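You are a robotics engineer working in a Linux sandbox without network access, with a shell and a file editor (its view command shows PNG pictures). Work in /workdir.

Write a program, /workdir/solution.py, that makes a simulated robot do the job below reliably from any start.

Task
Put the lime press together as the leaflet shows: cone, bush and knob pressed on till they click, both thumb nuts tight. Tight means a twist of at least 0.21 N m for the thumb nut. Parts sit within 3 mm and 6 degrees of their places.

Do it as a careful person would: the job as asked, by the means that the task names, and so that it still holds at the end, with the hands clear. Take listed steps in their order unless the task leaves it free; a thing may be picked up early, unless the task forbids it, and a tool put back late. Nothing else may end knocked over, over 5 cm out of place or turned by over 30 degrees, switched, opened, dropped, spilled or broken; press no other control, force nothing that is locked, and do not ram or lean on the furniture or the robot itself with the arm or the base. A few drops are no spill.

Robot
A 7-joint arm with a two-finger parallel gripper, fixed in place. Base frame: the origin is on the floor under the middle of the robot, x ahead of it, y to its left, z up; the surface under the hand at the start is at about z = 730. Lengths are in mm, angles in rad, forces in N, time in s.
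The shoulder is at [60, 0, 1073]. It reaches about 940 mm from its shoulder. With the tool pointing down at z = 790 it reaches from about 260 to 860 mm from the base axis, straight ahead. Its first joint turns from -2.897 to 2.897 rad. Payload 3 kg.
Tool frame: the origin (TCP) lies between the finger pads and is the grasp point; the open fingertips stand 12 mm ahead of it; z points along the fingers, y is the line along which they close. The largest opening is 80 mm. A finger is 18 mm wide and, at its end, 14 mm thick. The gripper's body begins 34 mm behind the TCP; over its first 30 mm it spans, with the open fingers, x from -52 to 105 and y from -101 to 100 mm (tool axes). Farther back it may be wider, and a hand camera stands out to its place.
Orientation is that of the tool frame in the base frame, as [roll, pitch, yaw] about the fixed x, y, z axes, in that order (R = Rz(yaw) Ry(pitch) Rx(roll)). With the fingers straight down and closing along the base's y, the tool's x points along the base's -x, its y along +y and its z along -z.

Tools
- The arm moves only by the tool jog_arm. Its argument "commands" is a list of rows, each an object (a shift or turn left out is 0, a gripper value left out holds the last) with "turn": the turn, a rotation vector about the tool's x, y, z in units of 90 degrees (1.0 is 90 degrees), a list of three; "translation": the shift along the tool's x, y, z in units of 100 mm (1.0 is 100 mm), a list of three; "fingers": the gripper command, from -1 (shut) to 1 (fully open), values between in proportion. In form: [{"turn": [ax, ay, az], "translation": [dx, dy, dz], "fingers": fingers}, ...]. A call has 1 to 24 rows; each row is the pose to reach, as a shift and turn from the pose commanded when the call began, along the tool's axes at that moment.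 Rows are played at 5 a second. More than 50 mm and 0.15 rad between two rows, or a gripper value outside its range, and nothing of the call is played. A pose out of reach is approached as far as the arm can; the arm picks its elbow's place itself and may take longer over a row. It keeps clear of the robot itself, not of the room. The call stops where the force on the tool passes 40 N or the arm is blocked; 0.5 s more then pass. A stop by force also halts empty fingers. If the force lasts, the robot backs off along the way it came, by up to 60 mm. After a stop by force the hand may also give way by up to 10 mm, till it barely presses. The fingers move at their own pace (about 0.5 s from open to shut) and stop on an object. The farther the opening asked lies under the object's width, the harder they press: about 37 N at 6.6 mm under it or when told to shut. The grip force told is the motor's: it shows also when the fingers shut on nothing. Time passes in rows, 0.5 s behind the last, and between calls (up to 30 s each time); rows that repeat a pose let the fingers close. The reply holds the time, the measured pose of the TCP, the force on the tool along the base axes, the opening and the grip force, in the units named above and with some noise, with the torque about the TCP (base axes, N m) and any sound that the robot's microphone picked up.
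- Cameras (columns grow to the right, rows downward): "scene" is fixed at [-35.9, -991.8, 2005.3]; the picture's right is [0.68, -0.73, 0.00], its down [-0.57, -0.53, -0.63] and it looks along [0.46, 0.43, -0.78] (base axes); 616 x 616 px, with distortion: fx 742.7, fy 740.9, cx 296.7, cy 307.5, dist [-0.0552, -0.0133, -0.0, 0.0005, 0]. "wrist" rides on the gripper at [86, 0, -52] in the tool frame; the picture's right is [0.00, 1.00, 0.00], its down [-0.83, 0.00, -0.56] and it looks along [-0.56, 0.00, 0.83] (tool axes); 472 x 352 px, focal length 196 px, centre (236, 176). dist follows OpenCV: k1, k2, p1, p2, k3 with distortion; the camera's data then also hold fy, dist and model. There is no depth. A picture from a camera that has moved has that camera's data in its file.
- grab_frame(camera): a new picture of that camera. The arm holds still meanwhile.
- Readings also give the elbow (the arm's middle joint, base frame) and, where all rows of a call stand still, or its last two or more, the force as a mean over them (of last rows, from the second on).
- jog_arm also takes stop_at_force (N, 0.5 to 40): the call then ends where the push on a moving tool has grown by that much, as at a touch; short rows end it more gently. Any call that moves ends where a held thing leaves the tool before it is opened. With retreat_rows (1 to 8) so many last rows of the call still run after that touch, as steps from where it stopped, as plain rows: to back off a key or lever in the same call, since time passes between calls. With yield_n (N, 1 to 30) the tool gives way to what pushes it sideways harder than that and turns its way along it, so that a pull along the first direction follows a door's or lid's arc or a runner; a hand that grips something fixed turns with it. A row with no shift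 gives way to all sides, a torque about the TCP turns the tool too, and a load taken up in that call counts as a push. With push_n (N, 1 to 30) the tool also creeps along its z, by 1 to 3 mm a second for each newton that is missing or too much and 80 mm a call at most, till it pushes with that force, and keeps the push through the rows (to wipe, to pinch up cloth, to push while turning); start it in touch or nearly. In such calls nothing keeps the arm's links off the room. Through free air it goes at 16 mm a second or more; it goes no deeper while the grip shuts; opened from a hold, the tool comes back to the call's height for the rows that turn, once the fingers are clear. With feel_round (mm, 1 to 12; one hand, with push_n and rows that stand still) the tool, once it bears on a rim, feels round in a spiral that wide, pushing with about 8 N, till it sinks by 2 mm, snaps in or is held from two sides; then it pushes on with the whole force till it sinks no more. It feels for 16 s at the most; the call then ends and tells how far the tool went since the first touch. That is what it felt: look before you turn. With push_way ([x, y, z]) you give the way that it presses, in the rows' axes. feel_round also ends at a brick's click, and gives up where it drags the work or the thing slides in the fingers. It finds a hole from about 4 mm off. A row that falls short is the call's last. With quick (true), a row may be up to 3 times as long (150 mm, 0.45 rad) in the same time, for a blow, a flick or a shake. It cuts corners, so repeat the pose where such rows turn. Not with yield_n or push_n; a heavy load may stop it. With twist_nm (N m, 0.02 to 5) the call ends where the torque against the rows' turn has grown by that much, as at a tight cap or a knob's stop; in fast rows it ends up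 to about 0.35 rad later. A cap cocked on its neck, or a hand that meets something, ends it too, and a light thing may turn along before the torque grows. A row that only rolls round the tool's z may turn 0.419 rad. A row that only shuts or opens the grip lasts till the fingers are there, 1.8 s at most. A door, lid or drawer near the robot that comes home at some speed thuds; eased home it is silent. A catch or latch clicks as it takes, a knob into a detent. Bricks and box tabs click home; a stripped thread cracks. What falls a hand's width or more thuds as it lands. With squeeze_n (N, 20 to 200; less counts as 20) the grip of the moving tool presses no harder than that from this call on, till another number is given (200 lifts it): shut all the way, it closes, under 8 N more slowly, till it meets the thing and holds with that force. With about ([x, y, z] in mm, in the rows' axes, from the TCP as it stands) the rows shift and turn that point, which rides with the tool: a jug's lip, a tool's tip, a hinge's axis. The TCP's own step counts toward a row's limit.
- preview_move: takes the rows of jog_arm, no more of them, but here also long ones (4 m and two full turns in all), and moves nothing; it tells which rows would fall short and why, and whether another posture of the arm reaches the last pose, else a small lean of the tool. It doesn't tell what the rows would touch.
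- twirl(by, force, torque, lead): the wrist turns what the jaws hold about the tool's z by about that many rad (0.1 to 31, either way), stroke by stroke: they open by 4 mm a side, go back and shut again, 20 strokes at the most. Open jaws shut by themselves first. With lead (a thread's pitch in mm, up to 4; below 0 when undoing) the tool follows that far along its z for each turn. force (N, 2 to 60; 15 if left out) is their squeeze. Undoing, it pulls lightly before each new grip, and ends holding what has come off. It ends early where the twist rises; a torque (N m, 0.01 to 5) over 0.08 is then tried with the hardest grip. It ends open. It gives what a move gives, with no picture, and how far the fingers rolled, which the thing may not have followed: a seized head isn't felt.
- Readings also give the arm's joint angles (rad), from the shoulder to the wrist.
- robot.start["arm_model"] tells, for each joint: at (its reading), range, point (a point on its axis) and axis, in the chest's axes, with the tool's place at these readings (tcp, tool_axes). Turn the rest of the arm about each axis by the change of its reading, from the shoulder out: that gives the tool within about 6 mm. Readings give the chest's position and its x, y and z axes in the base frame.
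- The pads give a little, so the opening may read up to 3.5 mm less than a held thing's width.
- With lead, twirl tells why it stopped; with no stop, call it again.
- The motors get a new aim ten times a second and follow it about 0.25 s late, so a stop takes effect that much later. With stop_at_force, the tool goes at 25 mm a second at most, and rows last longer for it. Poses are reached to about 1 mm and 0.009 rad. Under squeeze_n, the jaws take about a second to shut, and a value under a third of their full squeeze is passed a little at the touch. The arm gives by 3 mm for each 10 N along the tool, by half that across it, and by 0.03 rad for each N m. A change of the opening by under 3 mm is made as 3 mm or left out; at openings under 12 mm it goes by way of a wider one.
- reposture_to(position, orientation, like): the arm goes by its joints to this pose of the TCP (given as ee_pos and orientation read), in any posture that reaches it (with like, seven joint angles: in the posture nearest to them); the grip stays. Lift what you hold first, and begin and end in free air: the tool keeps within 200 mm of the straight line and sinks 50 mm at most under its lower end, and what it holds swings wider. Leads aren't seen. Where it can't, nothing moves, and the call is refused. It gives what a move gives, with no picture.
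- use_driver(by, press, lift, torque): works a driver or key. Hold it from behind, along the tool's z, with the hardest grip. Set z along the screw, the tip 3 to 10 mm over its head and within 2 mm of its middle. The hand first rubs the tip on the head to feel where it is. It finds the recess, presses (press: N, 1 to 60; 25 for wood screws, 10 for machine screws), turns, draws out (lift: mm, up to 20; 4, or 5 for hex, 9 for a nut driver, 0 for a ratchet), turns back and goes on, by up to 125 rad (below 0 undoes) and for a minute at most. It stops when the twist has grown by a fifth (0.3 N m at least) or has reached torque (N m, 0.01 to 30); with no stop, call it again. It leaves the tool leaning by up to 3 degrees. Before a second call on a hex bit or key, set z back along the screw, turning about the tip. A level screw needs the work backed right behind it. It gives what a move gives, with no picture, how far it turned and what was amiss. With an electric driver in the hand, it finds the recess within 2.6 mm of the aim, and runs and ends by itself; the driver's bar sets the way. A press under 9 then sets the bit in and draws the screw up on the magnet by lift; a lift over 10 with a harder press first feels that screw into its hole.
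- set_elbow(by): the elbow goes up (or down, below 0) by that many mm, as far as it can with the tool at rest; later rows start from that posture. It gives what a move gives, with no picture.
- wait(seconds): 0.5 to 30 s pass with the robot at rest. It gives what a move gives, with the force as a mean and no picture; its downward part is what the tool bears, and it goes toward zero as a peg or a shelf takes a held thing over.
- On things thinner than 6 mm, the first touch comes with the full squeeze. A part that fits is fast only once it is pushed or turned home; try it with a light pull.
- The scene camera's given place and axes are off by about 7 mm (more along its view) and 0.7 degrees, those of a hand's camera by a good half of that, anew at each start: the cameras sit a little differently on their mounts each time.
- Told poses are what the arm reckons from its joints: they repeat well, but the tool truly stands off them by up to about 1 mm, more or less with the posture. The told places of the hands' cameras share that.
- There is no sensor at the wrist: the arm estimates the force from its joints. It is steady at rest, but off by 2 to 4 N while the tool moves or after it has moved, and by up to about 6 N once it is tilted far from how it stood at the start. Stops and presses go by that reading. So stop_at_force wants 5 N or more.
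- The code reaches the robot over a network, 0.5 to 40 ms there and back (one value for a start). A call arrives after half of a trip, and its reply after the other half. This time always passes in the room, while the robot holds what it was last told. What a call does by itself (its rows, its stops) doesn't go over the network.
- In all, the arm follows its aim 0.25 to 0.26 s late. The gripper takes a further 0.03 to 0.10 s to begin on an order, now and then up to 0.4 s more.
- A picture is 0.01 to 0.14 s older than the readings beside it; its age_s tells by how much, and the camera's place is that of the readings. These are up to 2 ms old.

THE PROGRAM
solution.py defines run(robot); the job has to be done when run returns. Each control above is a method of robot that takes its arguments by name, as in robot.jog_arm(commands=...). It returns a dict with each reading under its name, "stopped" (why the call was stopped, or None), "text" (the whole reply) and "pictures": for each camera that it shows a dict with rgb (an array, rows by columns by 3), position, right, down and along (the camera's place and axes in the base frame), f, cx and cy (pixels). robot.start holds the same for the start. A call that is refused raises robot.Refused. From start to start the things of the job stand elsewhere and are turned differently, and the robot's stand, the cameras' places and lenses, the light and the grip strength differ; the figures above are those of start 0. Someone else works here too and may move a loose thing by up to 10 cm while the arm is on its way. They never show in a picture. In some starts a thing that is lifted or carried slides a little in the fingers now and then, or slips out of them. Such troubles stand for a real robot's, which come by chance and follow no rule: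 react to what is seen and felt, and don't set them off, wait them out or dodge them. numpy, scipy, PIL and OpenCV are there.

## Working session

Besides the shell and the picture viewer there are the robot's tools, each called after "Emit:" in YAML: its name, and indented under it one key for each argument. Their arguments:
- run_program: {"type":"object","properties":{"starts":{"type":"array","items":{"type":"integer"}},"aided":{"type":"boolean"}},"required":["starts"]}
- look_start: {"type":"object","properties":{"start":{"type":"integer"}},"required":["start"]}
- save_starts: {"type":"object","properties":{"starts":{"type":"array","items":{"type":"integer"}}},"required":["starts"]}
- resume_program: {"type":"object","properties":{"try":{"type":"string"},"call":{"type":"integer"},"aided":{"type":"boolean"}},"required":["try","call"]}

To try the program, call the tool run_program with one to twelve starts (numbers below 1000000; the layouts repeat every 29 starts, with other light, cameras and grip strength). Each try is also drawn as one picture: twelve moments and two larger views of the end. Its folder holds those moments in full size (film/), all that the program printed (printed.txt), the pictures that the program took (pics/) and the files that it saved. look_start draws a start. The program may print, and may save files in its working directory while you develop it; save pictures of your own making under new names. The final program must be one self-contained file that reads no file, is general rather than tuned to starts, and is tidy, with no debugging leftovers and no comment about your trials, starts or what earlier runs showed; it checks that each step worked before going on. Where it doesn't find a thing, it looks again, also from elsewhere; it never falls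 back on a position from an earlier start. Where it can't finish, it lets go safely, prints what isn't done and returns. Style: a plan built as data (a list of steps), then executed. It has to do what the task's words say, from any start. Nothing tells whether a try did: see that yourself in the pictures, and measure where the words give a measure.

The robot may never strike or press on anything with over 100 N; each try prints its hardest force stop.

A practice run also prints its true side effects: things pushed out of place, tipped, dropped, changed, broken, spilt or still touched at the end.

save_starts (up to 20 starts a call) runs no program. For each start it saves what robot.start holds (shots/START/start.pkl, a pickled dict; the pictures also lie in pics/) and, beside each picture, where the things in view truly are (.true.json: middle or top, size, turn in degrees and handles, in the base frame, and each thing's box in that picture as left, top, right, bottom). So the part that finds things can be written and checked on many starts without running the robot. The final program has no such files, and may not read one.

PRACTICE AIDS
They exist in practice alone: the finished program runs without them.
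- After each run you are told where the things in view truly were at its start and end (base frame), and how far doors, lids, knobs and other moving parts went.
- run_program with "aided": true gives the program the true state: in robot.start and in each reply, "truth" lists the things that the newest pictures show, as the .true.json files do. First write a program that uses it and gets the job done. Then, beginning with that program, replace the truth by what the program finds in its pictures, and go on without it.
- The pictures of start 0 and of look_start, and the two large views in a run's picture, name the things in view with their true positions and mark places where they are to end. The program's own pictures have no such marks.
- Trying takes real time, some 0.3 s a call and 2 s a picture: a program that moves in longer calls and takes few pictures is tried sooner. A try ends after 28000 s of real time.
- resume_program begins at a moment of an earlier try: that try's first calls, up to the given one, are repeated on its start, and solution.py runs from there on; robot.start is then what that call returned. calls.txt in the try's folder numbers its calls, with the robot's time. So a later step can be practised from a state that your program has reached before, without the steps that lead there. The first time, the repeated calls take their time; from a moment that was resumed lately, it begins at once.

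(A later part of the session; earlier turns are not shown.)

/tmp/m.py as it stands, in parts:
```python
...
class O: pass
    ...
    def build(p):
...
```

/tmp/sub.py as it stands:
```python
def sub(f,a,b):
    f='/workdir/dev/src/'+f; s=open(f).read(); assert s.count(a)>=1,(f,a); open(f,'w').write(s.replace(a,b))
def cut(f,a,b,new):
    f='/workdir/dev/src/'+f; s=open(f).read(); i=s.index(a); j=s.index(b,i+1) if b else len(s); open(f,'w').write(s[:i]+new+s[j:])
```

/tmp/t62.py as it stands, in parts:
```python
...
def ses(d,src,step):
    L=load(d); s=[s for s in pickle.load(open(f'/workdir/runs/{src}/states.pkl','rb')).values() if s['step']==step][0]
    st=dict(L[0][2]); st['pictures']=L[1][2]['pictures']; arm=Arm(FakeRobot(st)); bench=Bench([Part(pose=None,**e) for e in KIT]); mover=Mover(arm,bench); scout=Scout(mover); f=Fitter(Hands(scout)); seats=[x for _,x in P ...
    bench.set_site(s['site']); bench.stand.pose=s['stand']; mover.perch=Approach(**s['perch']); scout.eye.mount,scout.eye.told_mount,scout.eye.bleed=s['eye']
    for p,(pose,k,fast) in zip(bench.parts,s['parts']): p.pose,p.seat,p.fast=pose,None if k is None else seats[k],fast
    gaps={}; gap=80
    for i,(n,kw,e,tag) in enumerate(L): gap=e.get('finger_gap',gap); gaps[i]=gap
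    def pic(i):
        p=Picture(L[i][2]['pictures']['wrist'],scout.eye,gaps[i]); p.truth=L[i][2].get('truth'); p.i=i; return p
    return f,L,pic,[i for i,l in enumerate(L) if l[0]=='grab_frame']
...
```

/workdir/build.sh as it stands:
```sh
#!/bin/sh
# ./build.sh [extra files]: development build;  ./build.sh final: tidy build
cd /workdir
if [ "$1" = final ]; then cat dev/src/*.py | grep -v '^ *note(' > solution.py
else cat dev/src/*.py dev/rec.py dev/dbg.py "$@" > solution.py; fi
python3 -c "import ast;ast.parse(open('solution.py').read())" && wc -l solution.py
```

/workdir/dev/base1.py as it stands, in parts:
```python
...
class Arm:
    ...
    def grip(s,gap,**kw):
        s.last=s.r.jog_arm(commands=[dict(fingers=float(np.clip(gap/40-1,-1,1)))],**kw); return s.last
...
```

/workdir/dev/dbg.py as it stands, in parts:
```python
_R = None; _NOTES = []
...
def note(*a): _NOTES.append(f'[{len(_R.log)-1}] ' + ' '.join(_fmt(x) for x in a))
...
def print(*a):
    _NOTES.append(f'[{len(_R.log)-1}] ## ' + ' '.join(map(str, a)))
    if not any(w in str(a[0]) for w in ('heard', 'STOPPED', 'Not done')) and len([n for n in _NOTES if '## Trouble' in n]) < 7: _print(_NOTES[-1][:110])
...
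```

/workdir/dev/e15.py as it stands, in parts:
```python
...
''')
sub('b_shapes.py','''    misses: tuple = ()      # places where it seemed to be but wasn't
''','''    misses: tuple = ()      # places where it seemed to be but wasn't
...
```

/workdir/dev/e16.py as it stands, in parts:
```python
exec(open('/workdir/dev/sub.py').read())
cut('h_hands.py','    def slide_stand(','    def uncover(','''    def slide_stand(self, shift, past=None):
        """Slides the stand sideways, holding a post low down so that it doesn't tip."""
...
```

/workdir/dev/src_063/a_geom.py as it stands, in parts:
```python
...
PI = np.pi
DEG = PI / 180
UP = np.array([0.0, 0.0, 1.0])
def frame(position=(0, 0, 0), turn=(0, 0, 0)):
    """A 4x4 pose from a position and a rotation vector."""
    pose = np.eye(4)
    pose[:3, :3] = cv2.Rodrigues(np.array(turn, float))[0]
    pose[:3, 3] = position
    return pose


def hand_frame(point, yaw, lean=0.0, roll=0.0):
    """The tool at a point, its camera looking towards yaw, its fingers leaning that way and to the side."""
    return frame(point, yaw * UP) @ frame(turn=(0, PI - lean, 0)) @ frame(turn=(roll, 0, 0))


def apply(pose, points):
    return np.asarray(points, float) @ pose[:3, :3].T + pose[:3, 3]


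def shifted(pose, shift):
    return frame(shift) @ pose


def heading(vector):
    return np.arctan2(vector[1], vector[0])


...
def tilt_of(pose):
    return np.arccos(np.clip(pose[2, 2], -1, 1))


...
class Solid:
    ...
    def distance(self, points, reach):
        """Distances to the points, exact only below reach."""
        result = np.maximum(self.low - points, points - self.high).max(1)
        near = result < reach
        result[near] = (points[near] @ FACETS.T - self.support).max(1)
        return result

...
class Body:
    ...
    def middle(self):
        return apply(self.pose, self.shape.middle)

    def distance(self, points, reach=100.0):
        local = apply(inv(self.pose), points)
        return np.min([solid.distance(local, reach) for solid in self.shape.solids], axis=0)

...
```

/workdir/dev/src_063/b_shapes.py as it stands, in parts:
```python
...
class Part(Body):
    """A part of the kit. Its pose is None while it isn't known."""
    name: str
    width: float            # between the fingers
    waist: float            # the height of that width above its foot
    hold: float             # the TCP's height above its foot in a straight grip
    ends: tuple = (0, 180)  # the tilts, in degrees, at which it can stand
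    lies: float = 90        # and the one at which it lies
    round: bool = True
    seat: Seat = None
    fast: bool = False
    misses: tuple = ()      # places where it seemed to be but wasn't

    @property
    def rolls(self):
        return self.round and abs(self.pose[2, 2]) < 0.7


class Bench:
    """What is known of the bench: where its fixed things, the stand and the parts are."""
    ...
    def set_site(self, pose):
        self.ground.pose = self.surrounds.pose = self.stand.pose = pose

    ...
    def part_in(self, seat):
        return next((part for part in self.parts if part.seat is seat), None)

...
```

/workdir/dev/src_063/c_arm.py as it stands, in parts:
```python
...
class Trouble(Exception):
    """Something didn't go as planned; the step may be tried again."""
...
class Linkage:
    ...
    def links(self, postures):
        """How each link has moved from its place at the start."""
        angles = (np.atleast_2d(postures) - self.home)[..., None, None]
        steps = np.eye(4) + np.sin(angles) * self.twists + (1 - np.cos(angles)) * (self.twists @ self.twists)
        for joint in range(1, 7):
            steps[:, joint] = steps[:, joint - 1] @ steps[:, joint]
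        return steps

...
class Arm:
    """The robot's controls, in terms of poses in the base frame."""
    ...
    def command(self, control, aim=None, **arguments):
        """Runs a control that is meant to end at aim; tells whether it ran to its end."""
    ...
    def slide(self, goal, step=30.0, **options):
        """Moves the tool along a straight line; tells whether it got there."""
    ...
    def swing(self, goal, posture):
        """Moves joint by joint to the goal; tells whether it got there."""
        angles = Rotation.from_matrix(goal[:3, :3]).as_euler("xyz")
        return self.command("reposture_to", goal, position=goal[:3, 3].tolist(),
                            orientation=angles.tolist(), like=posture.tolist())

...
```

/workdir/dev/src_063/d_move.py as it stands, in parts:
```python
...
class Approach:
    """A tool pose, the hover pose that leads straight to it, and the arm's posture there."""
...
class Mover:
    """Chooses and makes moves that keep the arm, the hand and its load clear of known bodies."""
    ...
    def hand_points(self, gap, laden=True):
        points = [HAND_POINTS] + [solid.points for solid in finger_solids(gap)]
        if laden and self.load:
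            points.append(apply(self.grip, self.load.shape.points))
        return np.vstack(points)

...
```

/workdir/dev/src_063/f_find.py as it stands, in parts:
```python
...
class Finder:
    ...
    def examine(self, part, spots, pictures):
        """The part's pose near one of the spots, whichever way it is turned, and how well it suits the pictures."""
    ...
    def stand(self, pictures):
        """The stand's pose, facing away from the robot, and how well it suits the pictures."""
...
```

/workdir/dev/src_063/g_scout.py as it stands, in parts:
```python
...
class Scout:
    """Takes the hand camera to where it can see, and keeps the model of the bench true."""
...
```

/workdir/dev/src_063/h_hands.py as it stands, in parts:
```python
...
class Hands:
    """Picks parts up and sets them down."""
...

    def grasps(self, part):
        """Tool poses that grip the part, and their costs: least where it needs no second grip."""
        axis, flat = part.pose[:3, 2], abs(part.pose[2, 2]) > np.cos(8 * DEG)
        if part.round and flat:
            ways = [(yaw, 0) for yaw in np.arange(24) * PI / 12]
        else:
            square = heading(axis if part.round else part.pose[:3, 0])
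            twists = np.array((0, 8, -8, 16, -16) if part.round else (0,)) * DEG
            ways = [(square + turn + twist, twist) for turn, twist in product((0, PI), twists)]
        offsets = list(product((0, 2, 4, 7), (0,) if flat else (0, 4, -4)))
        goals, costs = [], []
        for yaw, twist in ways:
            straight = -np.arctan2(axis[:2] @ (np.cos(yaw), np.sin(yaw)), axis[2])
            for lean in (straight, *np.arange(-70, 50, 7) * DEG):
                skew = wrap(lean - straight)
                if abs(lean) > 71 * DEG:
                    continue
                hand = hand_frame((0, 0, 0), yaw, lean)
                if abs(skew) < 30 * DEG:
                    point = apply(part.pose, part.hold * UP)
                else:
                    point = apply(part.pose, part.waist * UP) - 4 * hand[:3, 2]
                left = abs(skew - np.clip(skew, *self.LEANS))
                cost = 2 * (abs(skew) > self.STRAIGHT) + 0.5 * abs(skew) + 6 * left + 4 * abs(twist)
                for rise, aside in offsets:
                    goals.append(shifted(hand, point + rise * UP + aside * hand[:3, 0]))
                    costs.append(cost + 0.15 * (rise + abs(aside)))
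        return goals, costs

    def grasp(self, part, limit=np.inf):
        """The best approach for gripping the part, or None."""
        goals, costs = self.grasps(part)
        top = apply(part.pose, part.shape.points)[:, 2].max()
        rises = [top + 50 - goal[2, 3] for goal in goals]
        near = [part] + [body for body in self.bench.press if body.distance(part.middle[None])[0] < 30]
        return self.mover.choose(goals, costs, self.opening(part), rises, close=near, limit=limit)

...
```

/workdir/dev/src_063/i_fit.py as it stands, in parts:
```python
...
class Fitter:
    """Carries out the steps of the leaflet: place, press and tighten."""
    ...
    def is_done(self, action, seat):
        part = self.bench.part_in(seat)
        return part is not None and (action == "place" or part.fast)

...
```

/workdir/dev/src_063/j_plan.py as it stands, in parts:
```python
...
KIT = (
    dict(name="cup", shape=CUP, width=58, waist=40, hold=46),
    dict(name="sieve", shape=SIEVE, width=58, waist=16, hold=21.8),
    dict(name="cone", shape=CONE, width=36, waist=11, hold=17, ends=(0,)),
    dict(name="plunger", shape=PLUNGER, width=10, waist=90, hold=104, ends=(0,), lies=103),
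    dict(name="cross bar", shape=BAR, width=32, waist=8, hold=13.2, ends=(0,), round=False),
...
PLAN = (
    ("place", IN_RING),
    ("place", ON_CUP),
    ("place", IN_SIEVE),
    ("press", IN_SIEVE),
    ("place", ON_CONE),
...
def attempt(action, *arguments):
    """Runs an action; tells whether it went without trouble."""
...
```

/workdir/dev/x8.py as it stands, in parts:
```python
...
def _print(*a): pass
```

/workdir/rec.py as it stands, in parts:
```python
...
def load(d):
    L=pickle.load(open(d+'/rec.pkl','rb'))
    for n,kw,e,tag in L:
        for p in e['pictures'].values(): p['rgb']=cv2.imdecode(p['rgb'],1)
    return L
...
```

```bash
cd /workdir; grep -n "waist" dev/src/*.py; cat > /tmp/e18.py <<'EOF'
exec(open('/workdir/dev/sub.py').read())
cut('h_hands.py', '    def grasps(self, part):', '    def grasp(self, part, limit', '''    def grasps(self, part):
        """Tool poses that grip the part, and their costs: least where it needs no second grip."""
        tilt, axes = tilt_of(part.pose), shifted(part.pose, -part.pose[:3, 3])
        spins, twists, asides = (0, PI), (0,), (0, 4, -4) if np.sin(tilt) > 0.14 else (0,)
        if part.round:
            axes = frame(turn=heading(part.pose[:3, 2]) * UP) @ frame(turn=(0, tilt, 0))
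            spins, twists = np.arange(24) * PI / 12, (0, 8, -8, 16, -16) if np.sin(tilt) > 0.14 else (0,)
        goals, costs = [], []
        for spin, twist, skew in product(spins, np.multiply(twists, DEG), np.arange(-175, 180, 7) * DEG):
            hand = axes @ frame(turn=spin * UP) @ frame(turn=(twist, 0, 0)) @ hand_frame((0, 0, 0), 0, skew)
            roll = abs(hand[2, 1])
            if tilt_of(hand) < 109 * DEG or roll > 0.52:
                continue
            if abs(skew) < 30 * DEG:
                points = [apply(part.pose, part.hold * UP)]
            else:
                points = [apply(part.pose, waist * UP) - 4 * hand[:3, 2] for waist in part.waists]
            left = abs(skew - np.clip(skew, *self.LEANS))
            cost = 2 * (skew != 0) + 0.5 * abs(skew) + 6 * left + 4 * abs(twist) + 3 * roll
            for (rank, point), rise, aside in product(enumerate(points), (0, 2, 4, 7), asides):
                goals.append(shifted(hand, point + rise * UP + aside * hand[:3, 0]))
                costs.append(cost + 0.15 * (rise + abs(aside)) + 0.5 * rank)
        return goals, costs

''')
import re
f='/workdir/dev/src/j_plan.py'; s=open(f).read()
s=s.replace('waist=40,','waists=(40, 25, 12),').replace('waist=90,','waists=(90, 110, 70),'); s=re.sub(r'waist=([\d.]+),',r'waists=(\1,),',s); open(f,'w').write(s)
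sub('b_shapes.py','    waist: float            # the height of that width above its foot','    waists: tuple           # heights above its foot at which it has that width, the best first')
EOF
python3 /tmp/e18.py; cat dev/sub.py; sed -n 90,110p dev/lib.py
cat > /tmp/t71.py <<'EOF'
exec(open('/tmp/t62.py').read().split("if __name__")[0])
f,L,pic,idx=ses('runs/064_start1047','064_start1047',0)
cup=f.bench.parts[0]; P=[pic(i) for i in (122,124)]
l,pose=f.scout.finder.examine(cup,[np.array([608,424,790.])],P); cup.pose=pose; print(l,cup.middle,tilt_of(pose)/DEG,apply(inv(f.bench.stand.pose),cup.middle),f.bench.stand.distance(cup.middle[None]))
t=time.time(); g,c=f.hands.grasps(cup); print(len(g),time.time()-t)
t=time.time(); a=f.hands.grasp(cup); print(a and (a.cost,inv(f.bench.stand.pose)@a.goal),time.time()-t)
EOF
python3 /tmp/t71.py
```

```text
dev/src/b_shapes.py:84:    waist: float            # the height of that width above its foot
dev/src/h_hands.py:40:                    point = apply(part.pose, part.waist * UP) - 4 * hand[:3, 2]
dev/src/j_plan.py:4:    dict(name="cup", shape=CUP, width=58, waist=40, hold=46),
dev/src/j_plan.py:5:    dict(name="sieve", shape=SIEVE, width=58, waist=16, hold=21.8),
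dev/src/j_plan.py:6:    dict(name="cone", shape=CONE, width=36, waist=11, hold=17, ends=(0,)),
dev/src/j_plan.py:7:    dict(name="plunger", shape=PLUNGER, width=10, waist=90, hold=104, ends=(0,), lies=103),
dev/src/j_plan.py:8:    dict(name="cross bar", shape=BAR, width=32, waist=8, hold=13.2, ends=(0,), round=False),
dev/src/j_plan.py:9:    dict(name="bush", shape=BUSH, width=28, waist=15.5, hold=23),
dev/src/j_plan.py:10:    dict(name="thumb nut", shape=NUT, width=29.6, waist=11.5, hold=14.5),
dev/src/j_plan.py:11:    dict(name="thumb nut", shape=NUT, width=29.6, waist=11.5, hold=14.5),
dev/src/j_plan.py:12:    dict(name="knob", shape=KNOB, width=38, waist=20, hold=21),
def sub(f,a,b):
    f='/workdir/dev/src/'+f; s=open(f).read(); assert s.count(a)>=1,(f,a); open(f,'w').write(s.replace(a,b))
def cut(f,a,b,new):
    f='/workdir/dev/src/'+f; s=open(f).read(); i=s.index(a); j=s.index(b,i+1) if b else len(s); open(f,'w').write(s[:i]+new+s[j:])
            p=next(p for p in bench.parts if p.shape is SH[t['name']] and p.pose is None)
            p.pose=frame(t['centre'],t['yaw']*DEG*UP)@frame(turn=(t['tilt']*DEG,0,0))@frame(-p.shape.middle)
    return Fitter(Hands(Scout(mover)))
STANDS.update({8:(588.4,446.9,45)})
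def quick(d):
    """session with cached calibration"""
    L=load(d); arm=Arm(FakeRobot(L[0][2])); eye=Eye(arm); gaps={}; gap=80
    for i,(n,kw,e,tag) in enumerate(L): gap=e.get('finger_gap',gap); gaps[i]=gap
    def pic(i):
        p=Picture(L[i][2]['pictures']['wrist'],eye,gaps[i]); p.truth=L[i][2].get('truth'); p.i=i; p.gap=gaps[i]; return p
    eye.mount,eye.bleed,site=pickle.load(open('/tmp/cal.pkl','rb'))[d]
    return L,eye,pic,site,[i for i,l in enumerate(L) if l[0]=='grab_frame']
import re
def picks(name,runs=None,limit=14):
    """(eye, inspect pictures, hover picture, held picture, body) of straight picks of a part"""
    out=[]; shape=next(e['shape'] for e in KIT if e['name']==name)
    for d in runs or pickle.load(open('/tmp/cal.pkl','rb')):
        N=open(d+'/notes.txt').read().split('\n'); Q=None
        for k,l in enumerate(N):
            m=re.match(r'\[(\d+)\] inspect '+name+r' \S+ \[(.*?)\] t0 ',l)
            if not m or k+2>=len(N) or not re.match(r'\[\d+\] hover .* lean 0',N[k+1]) or '] gap' not in N[k+2]: continueTraceback (most recent call last):
  File "/tmp/t71.py", line 2, in <module>
    f,L,pic,idx=ses('runs/064_start1047','064_start1047',0)
                ~~~^^^^^^^^^^^^^^^^^^^^^^^^^^^^^^^^^^^^^^^^
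  File "<string>", line 4, in ses
  File "/workdir/dev/src/g_scout.py", line 10, in __init__
    self.eye = Eye(self.arm)
               ~~~^^^^^^^^^^
  File "/workdir/dev/src/e_eye.py", line 173, in __init__
    self.mount = self.told_mount = inv(arm.pose) @ camera_frame(arm.robot.start["pictures"]["wrist"])
                                                                ~~~~~~~~~~~~~~~~~~~~~~~~~~~^^^^^^^^^
KeyError: 'wrist'
```

```bash
cd /workdir; sed -i "s/st\['pictures'\]=L\[1\]\[2\]\['pictures'\]/st['pictures']=st['pictures'] if 'wrist' in st['pictures'] else L[1][2]['pictures']/" /tmp/t62.py; python3 /tmp/t71.py
```

```text
0.4762440369186171 [607.88 424.19 790.44] 174.5262850176031 [ -2.73 -29.87  48.45] [31.13]
5712 0.09143209457397461
(np.float64(14.871486968768021), array([[ -0.32,   0.92,   0.22,  -3.82],
       [  0.82,   0.39,  -0.42, -29.88],
       [ -0.47,   0.05,  -0.88,  69.69],
       [  0.  ,   0.  ,   0.  ,   1.  ]])) 3.2472634315490723
```

```bash
cd /workdir; cat > dev/x9.py <<'EOF'
import base64 as _b64
def _run(robot):
    """resume from a saved state; runs until the saved step's seat is filled (or the whole plan with _WHOLE)"""
    q = np.array(robot.start['joint angles']); s = min(_pk.loads(_b64.b64decode(_IDX)), key=lambda s: norm(s['q'] - q))
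    robot.start['pictures'] = robot.grab_frame(camera='wrist')['pictures']
    bench = Bench([Part(pose=None, **entry) for entry in KIT]); mover = Mover(Arm(robot), bench)
    scout = Scout(mover); fitter = Fitter(Hands(scout)); seats = [x for _, x in PLAN]
    bench.set_site(s['site']); bench.stand.pose = s['stand']; mover.perch = Approach(**s['perch']); scout.surveys = 1
    scout.eye.mount, scout.eye.told_mount, scout.eye.bleed = s['eye']
    for p, (pose, k, fast) in zip(bench.parts, s['parts']): p.pose, p.seat, p.fast = pose, None if k is None else seats[k], fast
    steps = [st for st in PLAN[:s['step'] + 1] if st[0] != 'tighten']; tries = dict.fromkeys(steps, 0)
    left = [st for st in steps if not fitter.is_done(*st)]
    while left and tries[left[0]] < 4:
        action, seat = left[0]; tries[action, seat] += 1
        if not attempt(fitter.perform, action, seat): any(attempt(fitter.recover, seat) for _ in range(3))
        left = [st for st in steps if not fitter.is_done(*st)]
    attempt(fitter.hands.restore_stand)
    _print('RESULT', 'FAIL' if left else 'ok', len(robot.log))
EOF
cat > dev/b9.sh <<'EOF'
#!/bin/sh
# b9.sh RUN@CALL ... : harness that resumes from the state saved at (or first after) that call; prints the call to resume at
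cd /workdir; python3 - "$@" <<'EOP'
import sys,pickle,base64,numpy as np
out=[]
for a in sys.argv[1:]:
    r,c=a.split('@'); S=pickle.load(open(f'runs/{r}/states.pkl','rb')); L=pickle.load(open(f'runs/{r}/rec.pkl','rb'))
    k=min(k for k in S if k>=int(c)); s=dict(S[k]); j=k
    while 'joint angles' not in L[j][2]: j-=1
    s['q']=np.array(L[j][2]['joint angles']); out.append(s); print(r,'resume at',j,'step',s['step'],'load',s['load'])
open('/tmp/idx.py','w').write(f'_IDX = {base64.b64encode(pickle.dumps(out))}\n')
EOP
./build.sh /tmp/idx.py dev/x9.py
EOF
chmod +x dev/b9.sh; ./dev/b9.sh 064_start1047@104
```

```text
064_start1047 resume at 118 step 0 load False
1911 solution.py
```

Emit:
resume_program:
  try: "064_start1047"
  call: 118
  aided: true

```text
start 1047: the program ran to its end; ended at 360 s after 82 calls; force stops 0; side effects: none; picture: runs/065_start1047/film.png
truly, at the start (base frame, mm): steel juice cup middle [375.0, 782.0, 772.0], turned -40.0 degrees; pip sieve middle [426.0, 362.0, 754.0], turned -159.0 degrees; plunger middle [341.0, 651.0, 804.0], turned 137.0 degrees; cross bar middle [757.0, 377.0, 748.0], turned 78.0 degrees; ribbed cone middle [312.0, 460.0, 760.0], turned 93.0 degrees; guide bush middle [625.0, 218.0, 752.0], turned -151.0 degrees; thumb nut middle [363.0, 427.0, 750.0], turned 119.0 degrees; thumb nut middle [890.0, 243.0, 750.0], turned -22.0 degrees; push knob middle [749.0, 106.0, 757.0], turned 46.0 degrees; press stand middle [588.0, 447.0, 829.0], turned -45.0 degrees; white board middle [574.0, 433.0, 742.0], turned -45.0 degrees
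truly, at the end (base frame, mm): steel juice cup middle [589.0, 447.0, 787.0], turned -161.0 degrees; pip sieve middle [426.0, 362.0, 754.0], turned -159.0 degrees; plunger middle [341.0, 651.0, 804.0], turned 137.0 degrees; cross bar middle [757.0, 377.0, 748.0], turned 78.0 degrees; ribbed cone middle [312.0, 460.0, 760.0], turned 93.0 degrees; guide bush middle [625.0, 218.0, 752.0], turned -151.0 degrees; thumb nut middle [363.0, 427.0, 750.0], turned 119.0 degrees; thumb nut middle [890.0, 243.0, 750.0], turned -22.0 degrees; push knob middle [749.0, 106.0, 757.0], turned 46.0 degrees; press stand middle [588.0, 447.0, 829.0], turned -45.0 degrees; white board middle [574.0, 433.0, 742.0], turned -45.0 degrees
RESULT ok 83
```

```bash
cd /workdir; cut -c1-220 runs/065_start1047/notes.txt; python3 - <<'EOF'
from rec import *
L=load('runs/065_start1047')
print([t for t in L[-1][2]['truth'] if 'cup' in t['name']])
EOF
```

```text
[6] inspect cup 0.5 [608.1 423.9 790.6] t175 (true [607.0, 424.0, 790.0] t174)
[11] hover 0.61 [-0.07  0.41  0.03] cost 14.77 lean 29
[14] gap 57.0
[17] stage [524.69 277.87 772.74] cost 5.99 tilt 90
[32] inspect cup 0.47 [522.6 300.  770.5] t90 (true [522.0, 300.0, 771.0] t90)
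[39] hover 0.75 [0.14 1.04 1.14] cost 4.49 lean 62
[42] gap 56.8
[44] grip [0.18 0.17 0.22 0.   0.   0.  ] [21.31  0.   39.99 27.94] [19.69 -0.15 38.14 26.25]
[45] grip [0.3  0.24 0.27 0.   0.   0.  ] [19.69 -0.15 38.14 26.25] [19.75 -0.16 38.11 26.25]
[45] stage [525.21 299.68 785.41] cost 1.69 tilt 0
[57] inspect cup 0.81 [525.7 298.7 770.7] t0 (true [525.0, 299.0, 772.0] t0)
[60] hover 0.55 [0.51 0.13 0.  ] cost 0.08 lean 0
[63] gap 56.8
[67] line up 120 drop 0 cost 0.03
[72] insert [0. 0.] short by 1.7 [-2.3, -0.5, 4.1]
[82] sits cup [0.56 0.6 ] 0.6 [589.3 447.4 786.3] t2 (true [589.0, 447.0, 787.0] t2)
cpu 17 pics 19 calls 83
[{'name': 'steel juice cup', 'centre': [589.0, 447.0, 787.0], 'size': [58.0, 58.0, 60.0], 'yaw': -161.0, 'tilt': 2, 'foot_top_z': [756.0, 818.0]}]
```

```bash
cd /workdir; cat > dev/x10.py <<'EOF'
_line_up = Fitter.line_up; _travel = Mover.travel; _dropped = {}; _rng = []; _flag = []
def _drop_line_up(self, seat):
    if not _rng: _rng.append(np.random.default_rng(int(abs(self.arm.robot.start['pictures']['scene']['position'][0]) * 100)))
    _flag[:] = [seat] if seat not in _dropped and seat.part in PARTS else []
    try: return _line_up(self, seat)
    finally: _flag[:] = []
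def _drop_travel(self, approach):
    route = _flag and self.route(self.arm.posture, approach.posture, self.hand_points(self.arm.gap))
    if not route: return _travel(self, approach)
    rng = _rng[0]; seat = _flag.pop(); part = self.load; rise, sink, posture = route
    self.slide(shifted(self.arm.aim, rise)); q0 = self.arm.posture
    qs = np.linspace(q0, posture, 201); ps = self.linkage.links(qs)[:, 6] @ self.linkage.tool
    back = rng.uniform(-40, 130); way = norm(ps[:, :3, 3] - ps[-1, :3, 3], axis=1)
    if back > 0:
        k = int(np.argmin(np.abs(way - back - 30))); k2 = int(np.argmin(np.abs(way - max(back - 30, 0))))
        self.swing(ps[k], qs[k]); shift = self.arm.aim[:3, :3].T @ (ps[k2] - ps[k])[:3, 3] / 100
    else:
        self.swing(shifted(approach.hover, sink), posture); shift = self.arm.aim[:3, :3].T @ (-sink * rng.uniform(0, .4) + (*rng.uniform(-4, 4, 2), 0)) / 100
    g = float(min(80, part.width + 12) / 40 - 1)
    self.arm.command('jog_arm', commands=[dict(translation=(shift * .5).tolist(), fingers=g), dict(translation=shift.tolist(), fingers=g)])
    self.load = None; part.pose = None; self.arm.robot.wait(seconds=2); self.arm.robot.grab_frame(camera='wrist')
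    _dropped[seat] = len(_R.log); note('===== DROP', part.name, round(back), round(self.arm.aim[2, 3]))
    raise Trouble(f"the {part.name} was let fall")
Fitter.line_up = _drop_line_up; Mover.travel = _drop_travel
def _no_tighten(self, seat): self.bench.part_in(seat).fast = True
Fitter.tighten = _no_tighten
TRIES = 5
PARTS = [e['name'] for e in KIT]
_print0 = _print
def _print(*a):
    if 'let fall' not in str(a[0]): _print0(*a)
EOF
./build.sh dev/x10.py
```

```text
1923 solution.py
```

Emit:
run_program:
  starts: [0,1,2,5,7,9,15,20,25,27]
  aided: true

```text
start 0: the program ran to its end; ended at 1243 s after 461 calls; force stops 0; side effects: none; picture: runs/066_start0/film.png
truly, at the start (base frame, mm): steel juice cup middle [790.0, 101.0, 772.0], turned -76.0 degrees; pip sieve middle [501.0, -40.0, 754.0], turned -179.0 degrees; plunger middle [785.0, -29.0, 804.0], turned 93.0 degrees; cross bar middle [723.0, -309.0, 748.0], turned 86.0 degrees; ribbed cone middle [569.0, 231.0, 760.0], turned 178.0 degrees; guide bush middle [428.0, -171.0, 740.0], turned -152.0 degrees; thumb nut middle [549.0, -474.0, 750.0], turned -176.0 degrees; thumb nut middle [682.0, -506.0, 750.0], turned -124.0 degrees; push knob middle [518.0, -400.0, 757.0], turned -106.0 degrees
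truly, at the end (base frame, mm): steel juice cup middle [683.0, -100.0, 786.0], turned 120.0 degrees; pip sieve middle [683.0, -100.0, 820.0], turned -179.0 degrees; plunger middle [774.0, -60.0, 809.0], turned 91.0 degrees; cross bar middle [723.0, -309.0, 748.0], turned 86.0 degrees; ribbed cone middle [683.0, -100.0, 840.0], turned 162.0 degrees; guide bush middle [428.0, -171.0, 740.0], turned -152.0 degrees; thumb nut middle [549.0, -474.0, 750.0], turned -176.0 degrees; thumb nut middle [682.0, -506.0, 750.0], turned -124.0 degrees; push knob middle [518.0, -400.0, 757.0], turned -106.0 degrees
[238] ## Trouble: the fingers missed the plunger
[301] ## Trouble: the plunger can't be found

start 1: the program ran to its end; ended at 1235 s after 830 calls; force stops 0; side effects: press bush was dropped, not set down; press plunger was dropped, not set down; press cup was dropped, not set down; press bridge was dropped, not set down; picture: runs/066_start1/film.png
truly, at the start (base frame, mm): steel juice cup middle [523.0, 636.0, 772.0], turned -64.0 degrees; pip sieve middle [407.0, 498.0, 754.0], turned -163.0 degrees; plunger middle [373.0, 697.0, 804.0], turned 172.0 degrees; cross bar middle [755.0, 328.0, 748.0], turned -26.0 degrees; ribbed cone middle [368.0, 395.0, 760.0], turned -153.0 degrees; guide bush middle [672.0, 176.0, 752.0], turned 149.0 degrees; thumb nut middle [572.0, 291.0, 750.0], turned -132.0 degrees; thumb nut middle [877.0, 223.0, 750.0], turned -86.0 degrees; push knob middle [790.0, 118.0, 757.0], turned 155.0 degrees; press stand middle [588.0, 447.0, 829.0], turned -45.0 degrees; white board middle [574.0, 433.0, 742.0], turned -45.0 degrees
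truly, at the end (base frame, mm): steel juice cup middle [589.0, 448.0, 786.0], turned -146.0 degrees; pip sieve middle [589.0, 447.0, 820.0], turned -160.0 degrees; plunger middle [589.0, 448.0, 884.0], turned 139.0 degrees; cross bar middle [589.0, 448.0, 898.0], turned -45.0 degrees; guide bush middle [589.0, 448.0, 905.0], turned 75.0 degrees; thumb nut middle [637.0, 399.0, 920.0], turned -135.0 degrees; thumb nut middle [540.0, 495.0, 920.0], turned -35.0 degrees; push knob middle [589.0, 448.0, 952.0], turned -173.0 degrees
[316] ## Trouble: the cross bar slipped out of the fingers

start 2: the program ran to its end; ended at 1357 s after 733 calls; force stops 0; side effects: none; picture: runs/066_start2/film.png
truly, at the start (base frame, mm): steel juice cup middle [844.0, 380.0, 772.0], turned -162.0 degrees; pip sieve middle [691.0, 423.0, 754.0], turned -32.0 degrees; plunger middle [826.0, 92.0, 804.0], turned -6.0 degrees; cross bar middle [799.0, -281.0, 748.0], turned 72.0 degrees; ribbed cone middle [650.0, 239.0, 760.0], turned -141.0 degrees; guide bush middle [594.0, -206.0, 752.0], turned -111.0 degrees; thumb nut middle [689.0, -133.0, 750.0], turned -101.0 degrees; thumb nut middle [860.0, -72.0, 750.0], turned 80.0 degrees; push knob middle [644.0, -339.0, 757.0], turned 158.0 degrees; press stand middle [732.0, 50.0, 829.0], turned -90.0 degrees; white board middle [712.0, 50.0, 742.0], turned -90.0 degrees
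truly, at the end (base frame, mm): steel juice cup middle [730.0, 58.0, 786.0], turned 109.0 degrees; pip sieve middle [730.0, 58.0, 820.0], turned 83.0 degrees; plunger middle [729.0, 59.0, 884.0], turned -39.0 degrees; cross bar middle [825.0, -7.0, 758.0], turned 104.0 degrees; guide bush middle [594.0, -206.0, 752.0], turned -111.0 degrees; thumb nut middle [689.0, -133.0, 750.0], turned -101.0 degrees; thumb nut middle [642.0, 20.0, 750.0], turned 79.0 degrees; push knob middle [644.0, -339.0, 757.0], turned 158.0 degrees
[311] ## Trouble: the plunger can't be reached
[481] ## Trouble: the cross bar slipped out of the fingers

start 5: the program ran to its end; ended at 939 s after 522 calls; force stops 0; side effects: press cone on the floor; picture: runs/066_start5/film.png
truly, at the start (base frame, mm): steel juice cup middle [367.0, 690.0, 772.0], turned 122.0 degrees; pip sieve middle [209.0, 752.0, 754.0], turned -89.0 degrees; plunger middle [383.0, 810.0, 804.0], turned -153.0 degrees; cross bar middle [688.0, 516.0, 748.0], turned -53.0 degrees; ribbed cone middle [241.0, 576.0, 760.0], turned -99.0 degrees; guide bush middle [430.0, 433.0, 752.0], turned 148.0 degrees; thumb nut middle [580.0, 207.0, 750.0], turned -157.0 degrees; thumb nut middle [655.0, 400.0, 750.0], turned 173.0 degrees; push knob middle [496.0, 380.0, 757.0], turned 43.0 degrees
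truly, at the end (base frame, mm): steel juice cup middle [517.0, 517.0, 786.0], turned 176.0 degrees; pip sieve middle [517.0, 517.0, 820.0], turned -120.0 degrees; plunger middle [383.0, 810.0, 804.0], turned -153.0 degrees; cross bar middle [688.0, 516.0, 748.0], turned -53.0 degrees; guide bush middle [430.0, 433.0, 752.0], turned 148.0 degrees; thumb nut middle [580.0, 207.0, 750.0], turned -157.0 degrees; thumb nut middle [655.0, 400.0, 750.0], turned 173.0 degrees; push knob middle [496.0, 380.0, 757.0], turned 43.0 degrees
[304] ## Trouble: the cone can't be found
[375] ## Trouble: the cone can't be found
[443] ## Trouble: the cone can't be found

start 7: the program ran to its end; ended at 1252 s after 806 calls; force stops 1, the hardest at 40 N; side effects: press plunger was dropped, not set down; press cup was dropped, not set down; press bridge was dropped, not set down; picture: runs/066_start7/film.png
truly, at the start (base frame, mm): steel juice cup middle [727.0, 340.0, 772.0], turned 57.0 degrees; pip sieve middle [596.0, 271.0, 754.0], turned -7.0 degrees; plunger middle [694.0, 138.0, 804.0], turned -151.0 degrees; cross bar middle [752.0, -290.0, 748.0], turned -90.0 degrees; ribbed cone middle [523.0, 179.0, 760.0], turned -167.0 degrees; guide bush middle [464.0, -89.0, 744.0], turned 87.0 degrees; thumb nut middle [522.0, 40.0, 750.0], turned -174.0 degrees; thumb nut middle [690.0, -297.0, 750.0], turned -117.0 degrees; push knob middle [596.0, -435.0, 757.0], turned 51.0 degrees
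truly, at the end (base frame, mm): steel juice cup middle [676.0, -37.0, 786.0], turned 96.0 degrees; pip sieve middle [677.0, -37.0, 820.0], turned -8.0 degrees; plunger middle [678.0, -37.0, 884.0], turned -171.0 degrees; cross bar middle [756.0, -100.0, 761.0], turned -144.0 degrees; guide bush middle [462.0, -89.0, 744.0], turned 86.0 degrees; thumb nut middle [522.0, 42.0, 750.0], turned -174.0 degrees; thumb nut middle [690.0, -295.0, 750.0], turned -117.0 degrees; push knob middle [596.0, -433.0, 757.0], turned 51.0 degrees
[191] ## Trouble: a move ended early: stopped in row 3: the force on the tool passed its limit at 40 N (the re
[219] ## Trouble: the fingers met something on the way to the cone

start 9: the program ran to its end; ended at 1624 s after 624 calls; force stops 0; side effects: none; picture: runs/066_start9/film.png
truly, at the start (base frame, mm): steel juice cup middle [803.0, -150.0, 772.0], turned 176.0 degrees; pip sieve middle [611.0, 145.0, 754.0], turned 145.0 degrees; plunger middle [805.0, 171.0, 804.0], turned 36.0 degrees; cross bar middle [708.0, -267.0, 748.0], turned -179.0 degrees; ribbed cone middle [499.0, -38.0, 760.0], turned -134.0 degrees; guide bush middle [432.0, -251.0, 740.0], turned -137.0 degrees; thumb nut middle [541.0, -291.0, 750.0], turned -95.0 degrees; thumb nut middle [749.0, -526.0, 750.0], turned -131.0 degrees; push knob middle [590.0, -373.0, 757.0], turned -20.0 degrees
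truly, at the end (base frame, mm): steel juice cup middle [681.0, -151.0, 786.0], turned 112.0 degrees; pip sieve middle [681.0, -152.0, 820.0], turned 132.0 degrees; plunger middle [690.0, -52.0, 925.0], turned 1.0 degrees; cross bar middle [708.0, -267.0, 748.0], turned -179.0 degrees; ribbed cone middle [681.0, -152.0, 840.0], turned -110.0 degrees; guide bush middle [432.0, -251.0, 740.0], turned -137.0 degrees; thumb nut middle [541.0, -291.0, 750.0], turned -95.0 degrees; thumb nut middle [749.0, -526.0, 750.0], turned -131.0 degrees; push knob middle [590.0, -373.0, 757.0], turned -20.0 degrees
[405] ## Trouble: the plunger can't be found
[472] ## Trouble: the plunger can't be found

start 15: the program ran to its end; ended at 1210 s after 712 calls; force stops 0; side effects: press cup was dropped, not set down; press bridge was dropped, not set down; press bush was dropped, not set down; press plunger was dropped, not set down; picture: runs/066_start15/film.png
truly, at the start (base frame, mm): steel juice cup middle [785.0, 207.0, 772.0], turned 74.0 degrees; pip sieve middle [622.0, 152.0, 754.0], turned -15.0 degrees; plunger middle [710.0, 254.0, 804.0], turned 5.0 degrees; cross bar middle [774.0, -261.0, 748.0], turned 61.0 degrees; ribbed cone middle [554.0, 25.0, 760.0], turned -3.0 degrees; guide bush middle [584.0, -109.0, 752.0], turned -88.0 degrees; thumb nut middle [471.0, 153.0, 743.0], turned 103.0 degrees; thumb nut middle [675.0, -206.0, 750.0], turned 64.0 degrees; push knob middle [527.0, -362.0, 757.0], turned 124.0 degrees; press stand middle [682.0, 0.0, 829.0], turned -90.0 degrees; white board middle [662.0, 0.0, 742.0], turned -90.0 degrees
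truly, at the end (base frame, mm): steel juice cup middle [682.0, 9.0, 786.0], turned 18.0 degrees; pip sieve middle [682.0, 10.0, 820.0], turned -99.0 degrees; plunger middle [682.0, 10.0, 884.0], turned -109.0 degrees; cross bar middle [682.0, 10.0, 898.0], turned 91.0 degrees; guide bush middle [682.0, 9.0, 904.0], turned -15.0 degrees; thumb nut middle [458.0, 163.0, 739.0], turned 88.0 degrees; thumb nut middle [675.0, -206.0, 750.0], turned 64.0 degrees; push knob middle [527.0, -362.0, 757.0], turned 124.0 degrees

start 20: the program ran to its end; ended at 1368 s after 865 calls; force stops 0; side effects: press cup was dropped, not set down; press bridge was dropped, not set down; press plunger was dropped, not set down; press bush was dropped, not set down; picture: runs/066_start20/film.png
truly, at the start (base frame, mm): steel juice cup middle [403.0, 796.0, 772.0], turned 173.0 degrees; pip sieve middle [534.0, 385.0, 754.0], turned -110.0 degrees; plunger middle [462.0, 693.0, 804.0], turned -30.0 degrees; cross bar middle [843.0, 362.0, 748.0], turned -45.0 degrees; ribbed cone middle [302.0, 668.0, 760.0], turned 49.0 degrees; guide bush middle [797.0, 250.0, 752.0], turned 13.0 degrees; thumb nut middle [819.0, 184.0, 750.0], turned -20.0 degrees; thumb nut middle [771.0, 310.0, 750.0], turned 143.0 degrees; push knob middle [680.0, 227.0, 757.0], turned -125.0 degrees
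truly, at the end (base frame, mm): steel juice cup middle [625.0, 483.0, 786.0], turned 56.0 degrees; pip sieve middle [625.0, 483.0, 820.0], turned 43.0 degrees; plunger middle [625.0, 482.0, 884.0], turned -30.0 degrees; cross bar middle [626.0, 483.0, 898.0], turned -45.0 degrees; guide bush middle [626.0, 483.0, 904.0], turned 45.0 degrees; thumb nut middle [819.0, 184.0, 750.0], turned -20.0 degrees; thumb nut middle [389.0, 544.0, 750.0], turned 158.0 degrees; push knob middle [680.0, 227.0, 757.0], turned -125.0 degrees
[144] ## Trouble: the sieve isn't where it was
[213] ## Trouble: the fingers met something on the way to the sieve

start 25: the program ran to its end; ended at 1043 s after 627 calls; force stops 0; side effects: press nut on the floor; press bridge was dropped, not set down; press cup was dropped, not set down; press plunger was dropped, not set down; press bush was dropped, not set down; picture: runs/066_start25/film.png
truly, at the start (base frame, mm): steel juice cup middle [765.0, 327.0, 772.0], turned 156.0 degrees; pip sieve middle [562.0, 88.0, 754.0], turned -29.0 degrees; plunger middle [786.0, 151.0, 804.0], turned 71.0 degrees; cross bar middle [768.0, -376.0, 748.0], turned -156.0 degrees; ribbed cone middle [661.0, 332.0, 760.0], turned 79.0 degrees; guide bush middle [513.0, -176.0, 744.0], turned 87.0 degrees; thumb nut middle [520.0, -91.0, 742.0], turned -95.0 degrees; thumb nut middle [849.0, -195.0, 750.0], turned 67.0 degrees; push knob middle [574.0, -384.0, 757.0], turned -15.0 degrees; press stand middle [732.0, -50.0, 829.0], turned -90.0 degrees; white board middle [712.0, -50.0, 742.0], turned -90.0 degrees
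truly, at the end (base frame, mm): steel juice cup middle [734.0, -50.0, 786.0], turned 123.0 degrees; pip sieve middle [733.0, -50.0, 820.0], turned -56.0 degrees; plunger middle [734.0, -51.0, 884.0], turned 61.0 degrees; cross bar middle [734.0, -50.0, 898.0], turned -90.0 degrees; guide bush middle [734.0, -50.0, 904.0], turned -136.0 degrees; thumb nut middle [849.0, -195.0, 750.0], turned 67.0 degrees; push knob middle [574.0, -384.0, 757.0], turned -15.0 degrees

start 27: the program ran to its end; ended at 981 s after 645 calls; force stops 0; side effects: press bush was dropped, not set down; press plunger was dropped, not set down; press bridge was dropped, not set down; picture: runs/066_start27/film.png
truly, at the start (base frame, mm): steel juice cup middle [605.0, -519.0, 772.0], turned -108.0 degrees; pip sieve middle [523.0, -374.0, 754.0], turned -102.0 degrees; plunger middle [708.0, -373.0, 804.0], turned -89.0 degrees; cross bar middle [264.0, -767.0, 748.0], turned -50.0 degrees; ribbed cone middle [605.0, -245.0, 760.0], turned 74.0 degrees; guide bush middle [63.0, -701.0, 752.0], turned 96.0 degrees; thumb nut middle [115.0, -652.0, 750.0], turned -77.0 degrees; thumb nut middle [288.0, -661.0, 750.0], turned 122.0 degrees; push knob middle [95.0, -757.0, 757.0], turned -173.0 degrees; press stand middle [412.0, -553.0, 829.0], turned -135.0 degrees; white board middle [397.0, -539.0, 742.0], turned -135.0 degrees
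truly, at the end (base frame, mm): steel juice cup middle [412.0, -553.0, 786.0], turned -152.0 degrees; pip sieve middle [412.0, -553.0, 820.0], turned -104.0 degrees; plunger middle [413.0, -554.0, 884.0], turned -122.0 degrees; cross bar middle [413.0, -554.0, 898.0], turned 45.0 degrees; guide bush middle [413.0, -554.0, 905.0], turned -26.0 degrees; thumb nut middle [364.0, -601.0, 920.0], turned -93.0 degrees; thumb nut middle [460.0, -505.0, 920.0], turned 46.0 degrees; push knob middle [413.0, -554.0, 952.0], turned -139.0 degrees
```

```bash
cd /workdir; cp dev/final_063.py solution.py; for s in 15 20 25; do echo == $s; awk '/DROP bush/{f=1} f' runs/066_start$s/notes.txt | grep -v "Not done" | cut -c1-170 | head -34; done
```

```text
== 15
[512] ===== DROP bush 25 1021
[512] ## Trouble: the bush was let fall
[521] stock 0.64 0.63 [-0.36  0.18]
[521] find bush 0.59 [342.3 -56.6 743.5] t80 (true [341.0, -58.0, 742.0] t63)
[525] sits cross bar [0.64 0.65] 0.5 [680.2   9.9 897.3] t1 (true [680.0, 10.0, 898.0] t180)
[529] inspect bush 0.64 [340.8 -56.9 742. ] t63 (true [341.0, -58.0, 742.0] t63)
[535] hover 0.88 [-0.54 -0.67  1.14] cost 5.94 lean 21
[538] gap 26.5
[541] stage [530.61 330.37 760.95] cost 3.46 tilt 16
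[556] inspect bush 0.92 [531.2 330.8 752.3] t0 (true [531.0, 331.0, 752.0] t0)
[559] hover 0.96 [0.32 0.46 0.  ] cost 0.07 lean 0
[562] gap 26.5
[566] line up 90 drop 0 cost 0.56
[567] mate 0.69 [-0.4  -0.13]
[570] insert [ 0.04 -0.05] short by -0.0 [0.7, 0.1, 0.7]
[577] sits bush [0.47 0.57] 1.4 [681.2   9.2 904.2] t1 (true [681.0, 9.0, 904.0] t0)
[579] hover 0.52 [-1.88 -0.3   0.  ] cost 0.42 lean 0
[588] pressed 927.3 [-8.8, -0.7, 33.7] False
[589] ## Trouble: the bush didn't click
[601] stock 0.62 0.62 [-0.16 -0.26]
[605] sits bush [0.61 0.57] 0.2 [680.2   9.1 904.6] t3 (true [681.0, 9.0, 904.0] t0)
[607] hover 0.62 [0.92 0.39 0.  ] cost 0.42 lean 0
[616] pressed 927.2 [-6.5, -1.7, 27.3] False
[617] ## Trouble: the bush didn't click
[627] stock 0.64 0.64 [-0.07  0.09]
[631] sits bush [0.64 0.63] 1.4 [682.1   9.3 904.3] t1 (true [681.0, 9.0, 904.0] t0)
[633] hover 0.49 [0.07 0.46 0.  ] cost 0.46 lean 0
[642] pressed 927.1 [-6.0, 0.2, 30.1] False
[643] ## Trouble: the bush didn't click
[653] stock 0.66 0.66 [-0.08  0.22]
[657] sits bush [0.63 0.6 ] 1.3 [682.2   9.3 904.6] t1 (true [682.0, 9.0, 904.0] t0)
[659] hover 0.66 [-0.36  0.31  0.  ] cost 0.48 lean 0
[668] pressed 927.3 [-7.1, -1.5, 32.0] False
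[669] ## Trouble: the bush didn't click
== 20
[625] ===== DROP bush 113 969
[625] ## Trouble: the bush was let fall
[635] stock 0.7 0.7 [-0.27 -0.34]
[635] find bush 0.72 [742.5 388.5 752.6] t180 (true [742.0, 390.0, 752.0] t180)
[639] sits cross bar [0.68 0.71] 1.0 [625.1 482.8 896.1] t3 (true [624.0, 483.0, 898.0] t180)
[643] inspect bush 0.79 [742.3 389.2 751.2] t180 (true [742.0, 390.0, 752.0] t180)
[647] hover 0.8 [-0.6   0.41  0.  ] cost 14.86 lean 26
[650] gap 27.1
[652] grip [0.43 0.62 0.7  0.02] [  -2.94    0.     -3.52 -153.93] [  -3.24    0.12   -4.48 -154.29]
[653] stage [564.33 329.3  758.48] cost 6.61 tilt 98
[670] inspect bush 0.72 [562.  329.5 755.2] t90 (true [561.0, 330.0, 756.0] t90)
[676] hover 0.92 [-0.39 -0.01  0.  ] cost 3.69 lean 27
[679] gap 26.7
[682] stage [562.78 330.94 759.08] cost 1.71 tilt 4
[697] inspect bush 0.9 [562.1 332.3 751.7] t0 (true [562.0, 333.0, 752.0] t0)
[700] hover 0.95 [-0.35 -0.48  0.  ] cost 0.09 lean 0
[703] gap 27.1
[708] line up 90 drop 0 cost 0.6
[709] mate 0.85 [ 0.89 -0.53]
[711] insert [ 1.21 -1.58] short by 51.4 [-0.2, -1.6, -0.3]
[713] grip [0.58 0.74 0.72 0.07] [-2.2   0.1  23.34 -0.29] [-3.16  0.1  22.92 -5.28]
[713] mate 0.86 [ 0.91 -0.69]
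[715] insert [ 1.27 -1.76] short by 51.7 [-1.3, -0.3, 0.9]
[717] track [0.77 0.77] [ 1.32 -0.16] -0.0 rough [ 1.87 -0.17] [624.77 482.15]
[717] mate 0.79 [ 0.1  -0.49]
[720] insert [-0.52 -1.  ] short by 0.4 [-1.0, 0.1, 1.1]
[727] sits bush [0.51 0.74] 1.1 [624.1 481.5 903.5] t2 (true [624.0, 482.0, 904.0] t0)
[729] hover 0.54 [0.65 0.26 0.  ] cost 0.42 lean 0
[738] pressed 927.2 [-6.4, -5.0, 29.3] False
[739] ## Trouble: the bush didn't click
[749] stock 0.66 0.68 [ 0.03 -0.57]
[753] sits bush [0.69 0.73] 0.8 [624.8 481.6 903.5] t2 (true [625.0, 482.0, 904.0] t0)
[755] hover 0.66 [ 0.52 -0.67  0.  ] cost 0.45 lean 0
[764] pressed 927.3 [-4.9, -1.7, 30.3] False
== 25
[428] ===== DROP bush -38 1009
[428] ## Trouble: the bush was let fall
[437] stock 0.64 0.63 [-0.15 -0.2 ]
[437] find bush 0.55 [664.3 -58.3 755.4] t93 (true [664.0, -58.0, 756.0] t90)
[437] find thumb nut 0.12 [ 725.7 -478.   758.1] t73 (true [849.0, -195.0, 750.0] t0)
[442] inspect bush 0.69 [664.  -57.9 756.2] t90 (true [664.0, -58.0, 756.0] t90)
[442] find thumb nut 0.2 [667.2 -46.9 749.8] t0 (true [849.0, -195.0, 750.0] t0)
[449] hover 0.91 [-0.67 -0.23  0.24] cost 3.6 lean 27
[452] gap 26.7
[455] stage [611.18 155.87 760.58] cost 1.07 tilt 4
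[470] inspect bush 0.96 [610.9 159.3 752.8] t0 (true [611.0, 160.0, 752.0] t0)
[470] find thumb nut 0.12 [ 734.5 -467.6  750.9] t0 (true [849.0, -195.0, 750.0] t0)
[473] hover 0.95 [-0.58 -0.03  0.  ] cost 0.08 lean 0
[476] gap 26.6
[481] line up 90 drop 0 cost 0.59
[482] mate 0.7 [ 1.86 -0.33]
[485] insert [ 0.95 -1.29] short by -0.1 [0.5, 0.2, 1.7]
[492] sits bush [0.46 0.45] 0.2 [731.8 -50.8 905.4] t2 (true [733.0, -50.0, 904.0] t0)
[494] hover 0.57 [-0.09  0.42  0.  ] cost 0.42 lean 0
[503] pressed 927.3 [-6.2, -0.5, 29.2] False
[504] ## Trouble: the bush didn't click
[514] stock 0.65 0.65 [-0.01  0.36]
[514] find thumb nut 0.21 [ 896.1 -409.2  772.1] t140 (true [849.0, -195.0, 750.0] t0)
[518] sits bush [0.61 0.62] 0.8 [732.7 -50.6 904.9] t1 (true [733.0, -50.0, 904.0] t0)
[520] hover 0.58 [ 0.44 -0.49  0.  ] cost 0.43 lean 0
[529] pressed 927.5 [-7.9, 1.9, 31.9] False
[530] ## Trouble: the bush didn't click
[542] stock 0.65 0.65 [-0.05 -0.02]
[542] find thumb nut 0.17 [ 888.9 -404.4  767.3] t140 (true [849.0, -195.0, 750.0] t0)
[546] sits bush [0.59 0.47] 1.2 [731.8 -48.  909.1] t2 (true [734.0, -51.0, 904.0] t0)
[548] hover 0.57 [-0.19  0.47  0.  ] cost 0.45 lean 0
[557] pressed 927.3 [-5.2, -0.5, 26.4] False
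[558] ## Trouble: the bush didn't click
[568] stock 0.65 0.65 [ 0.3  -0.31]
```

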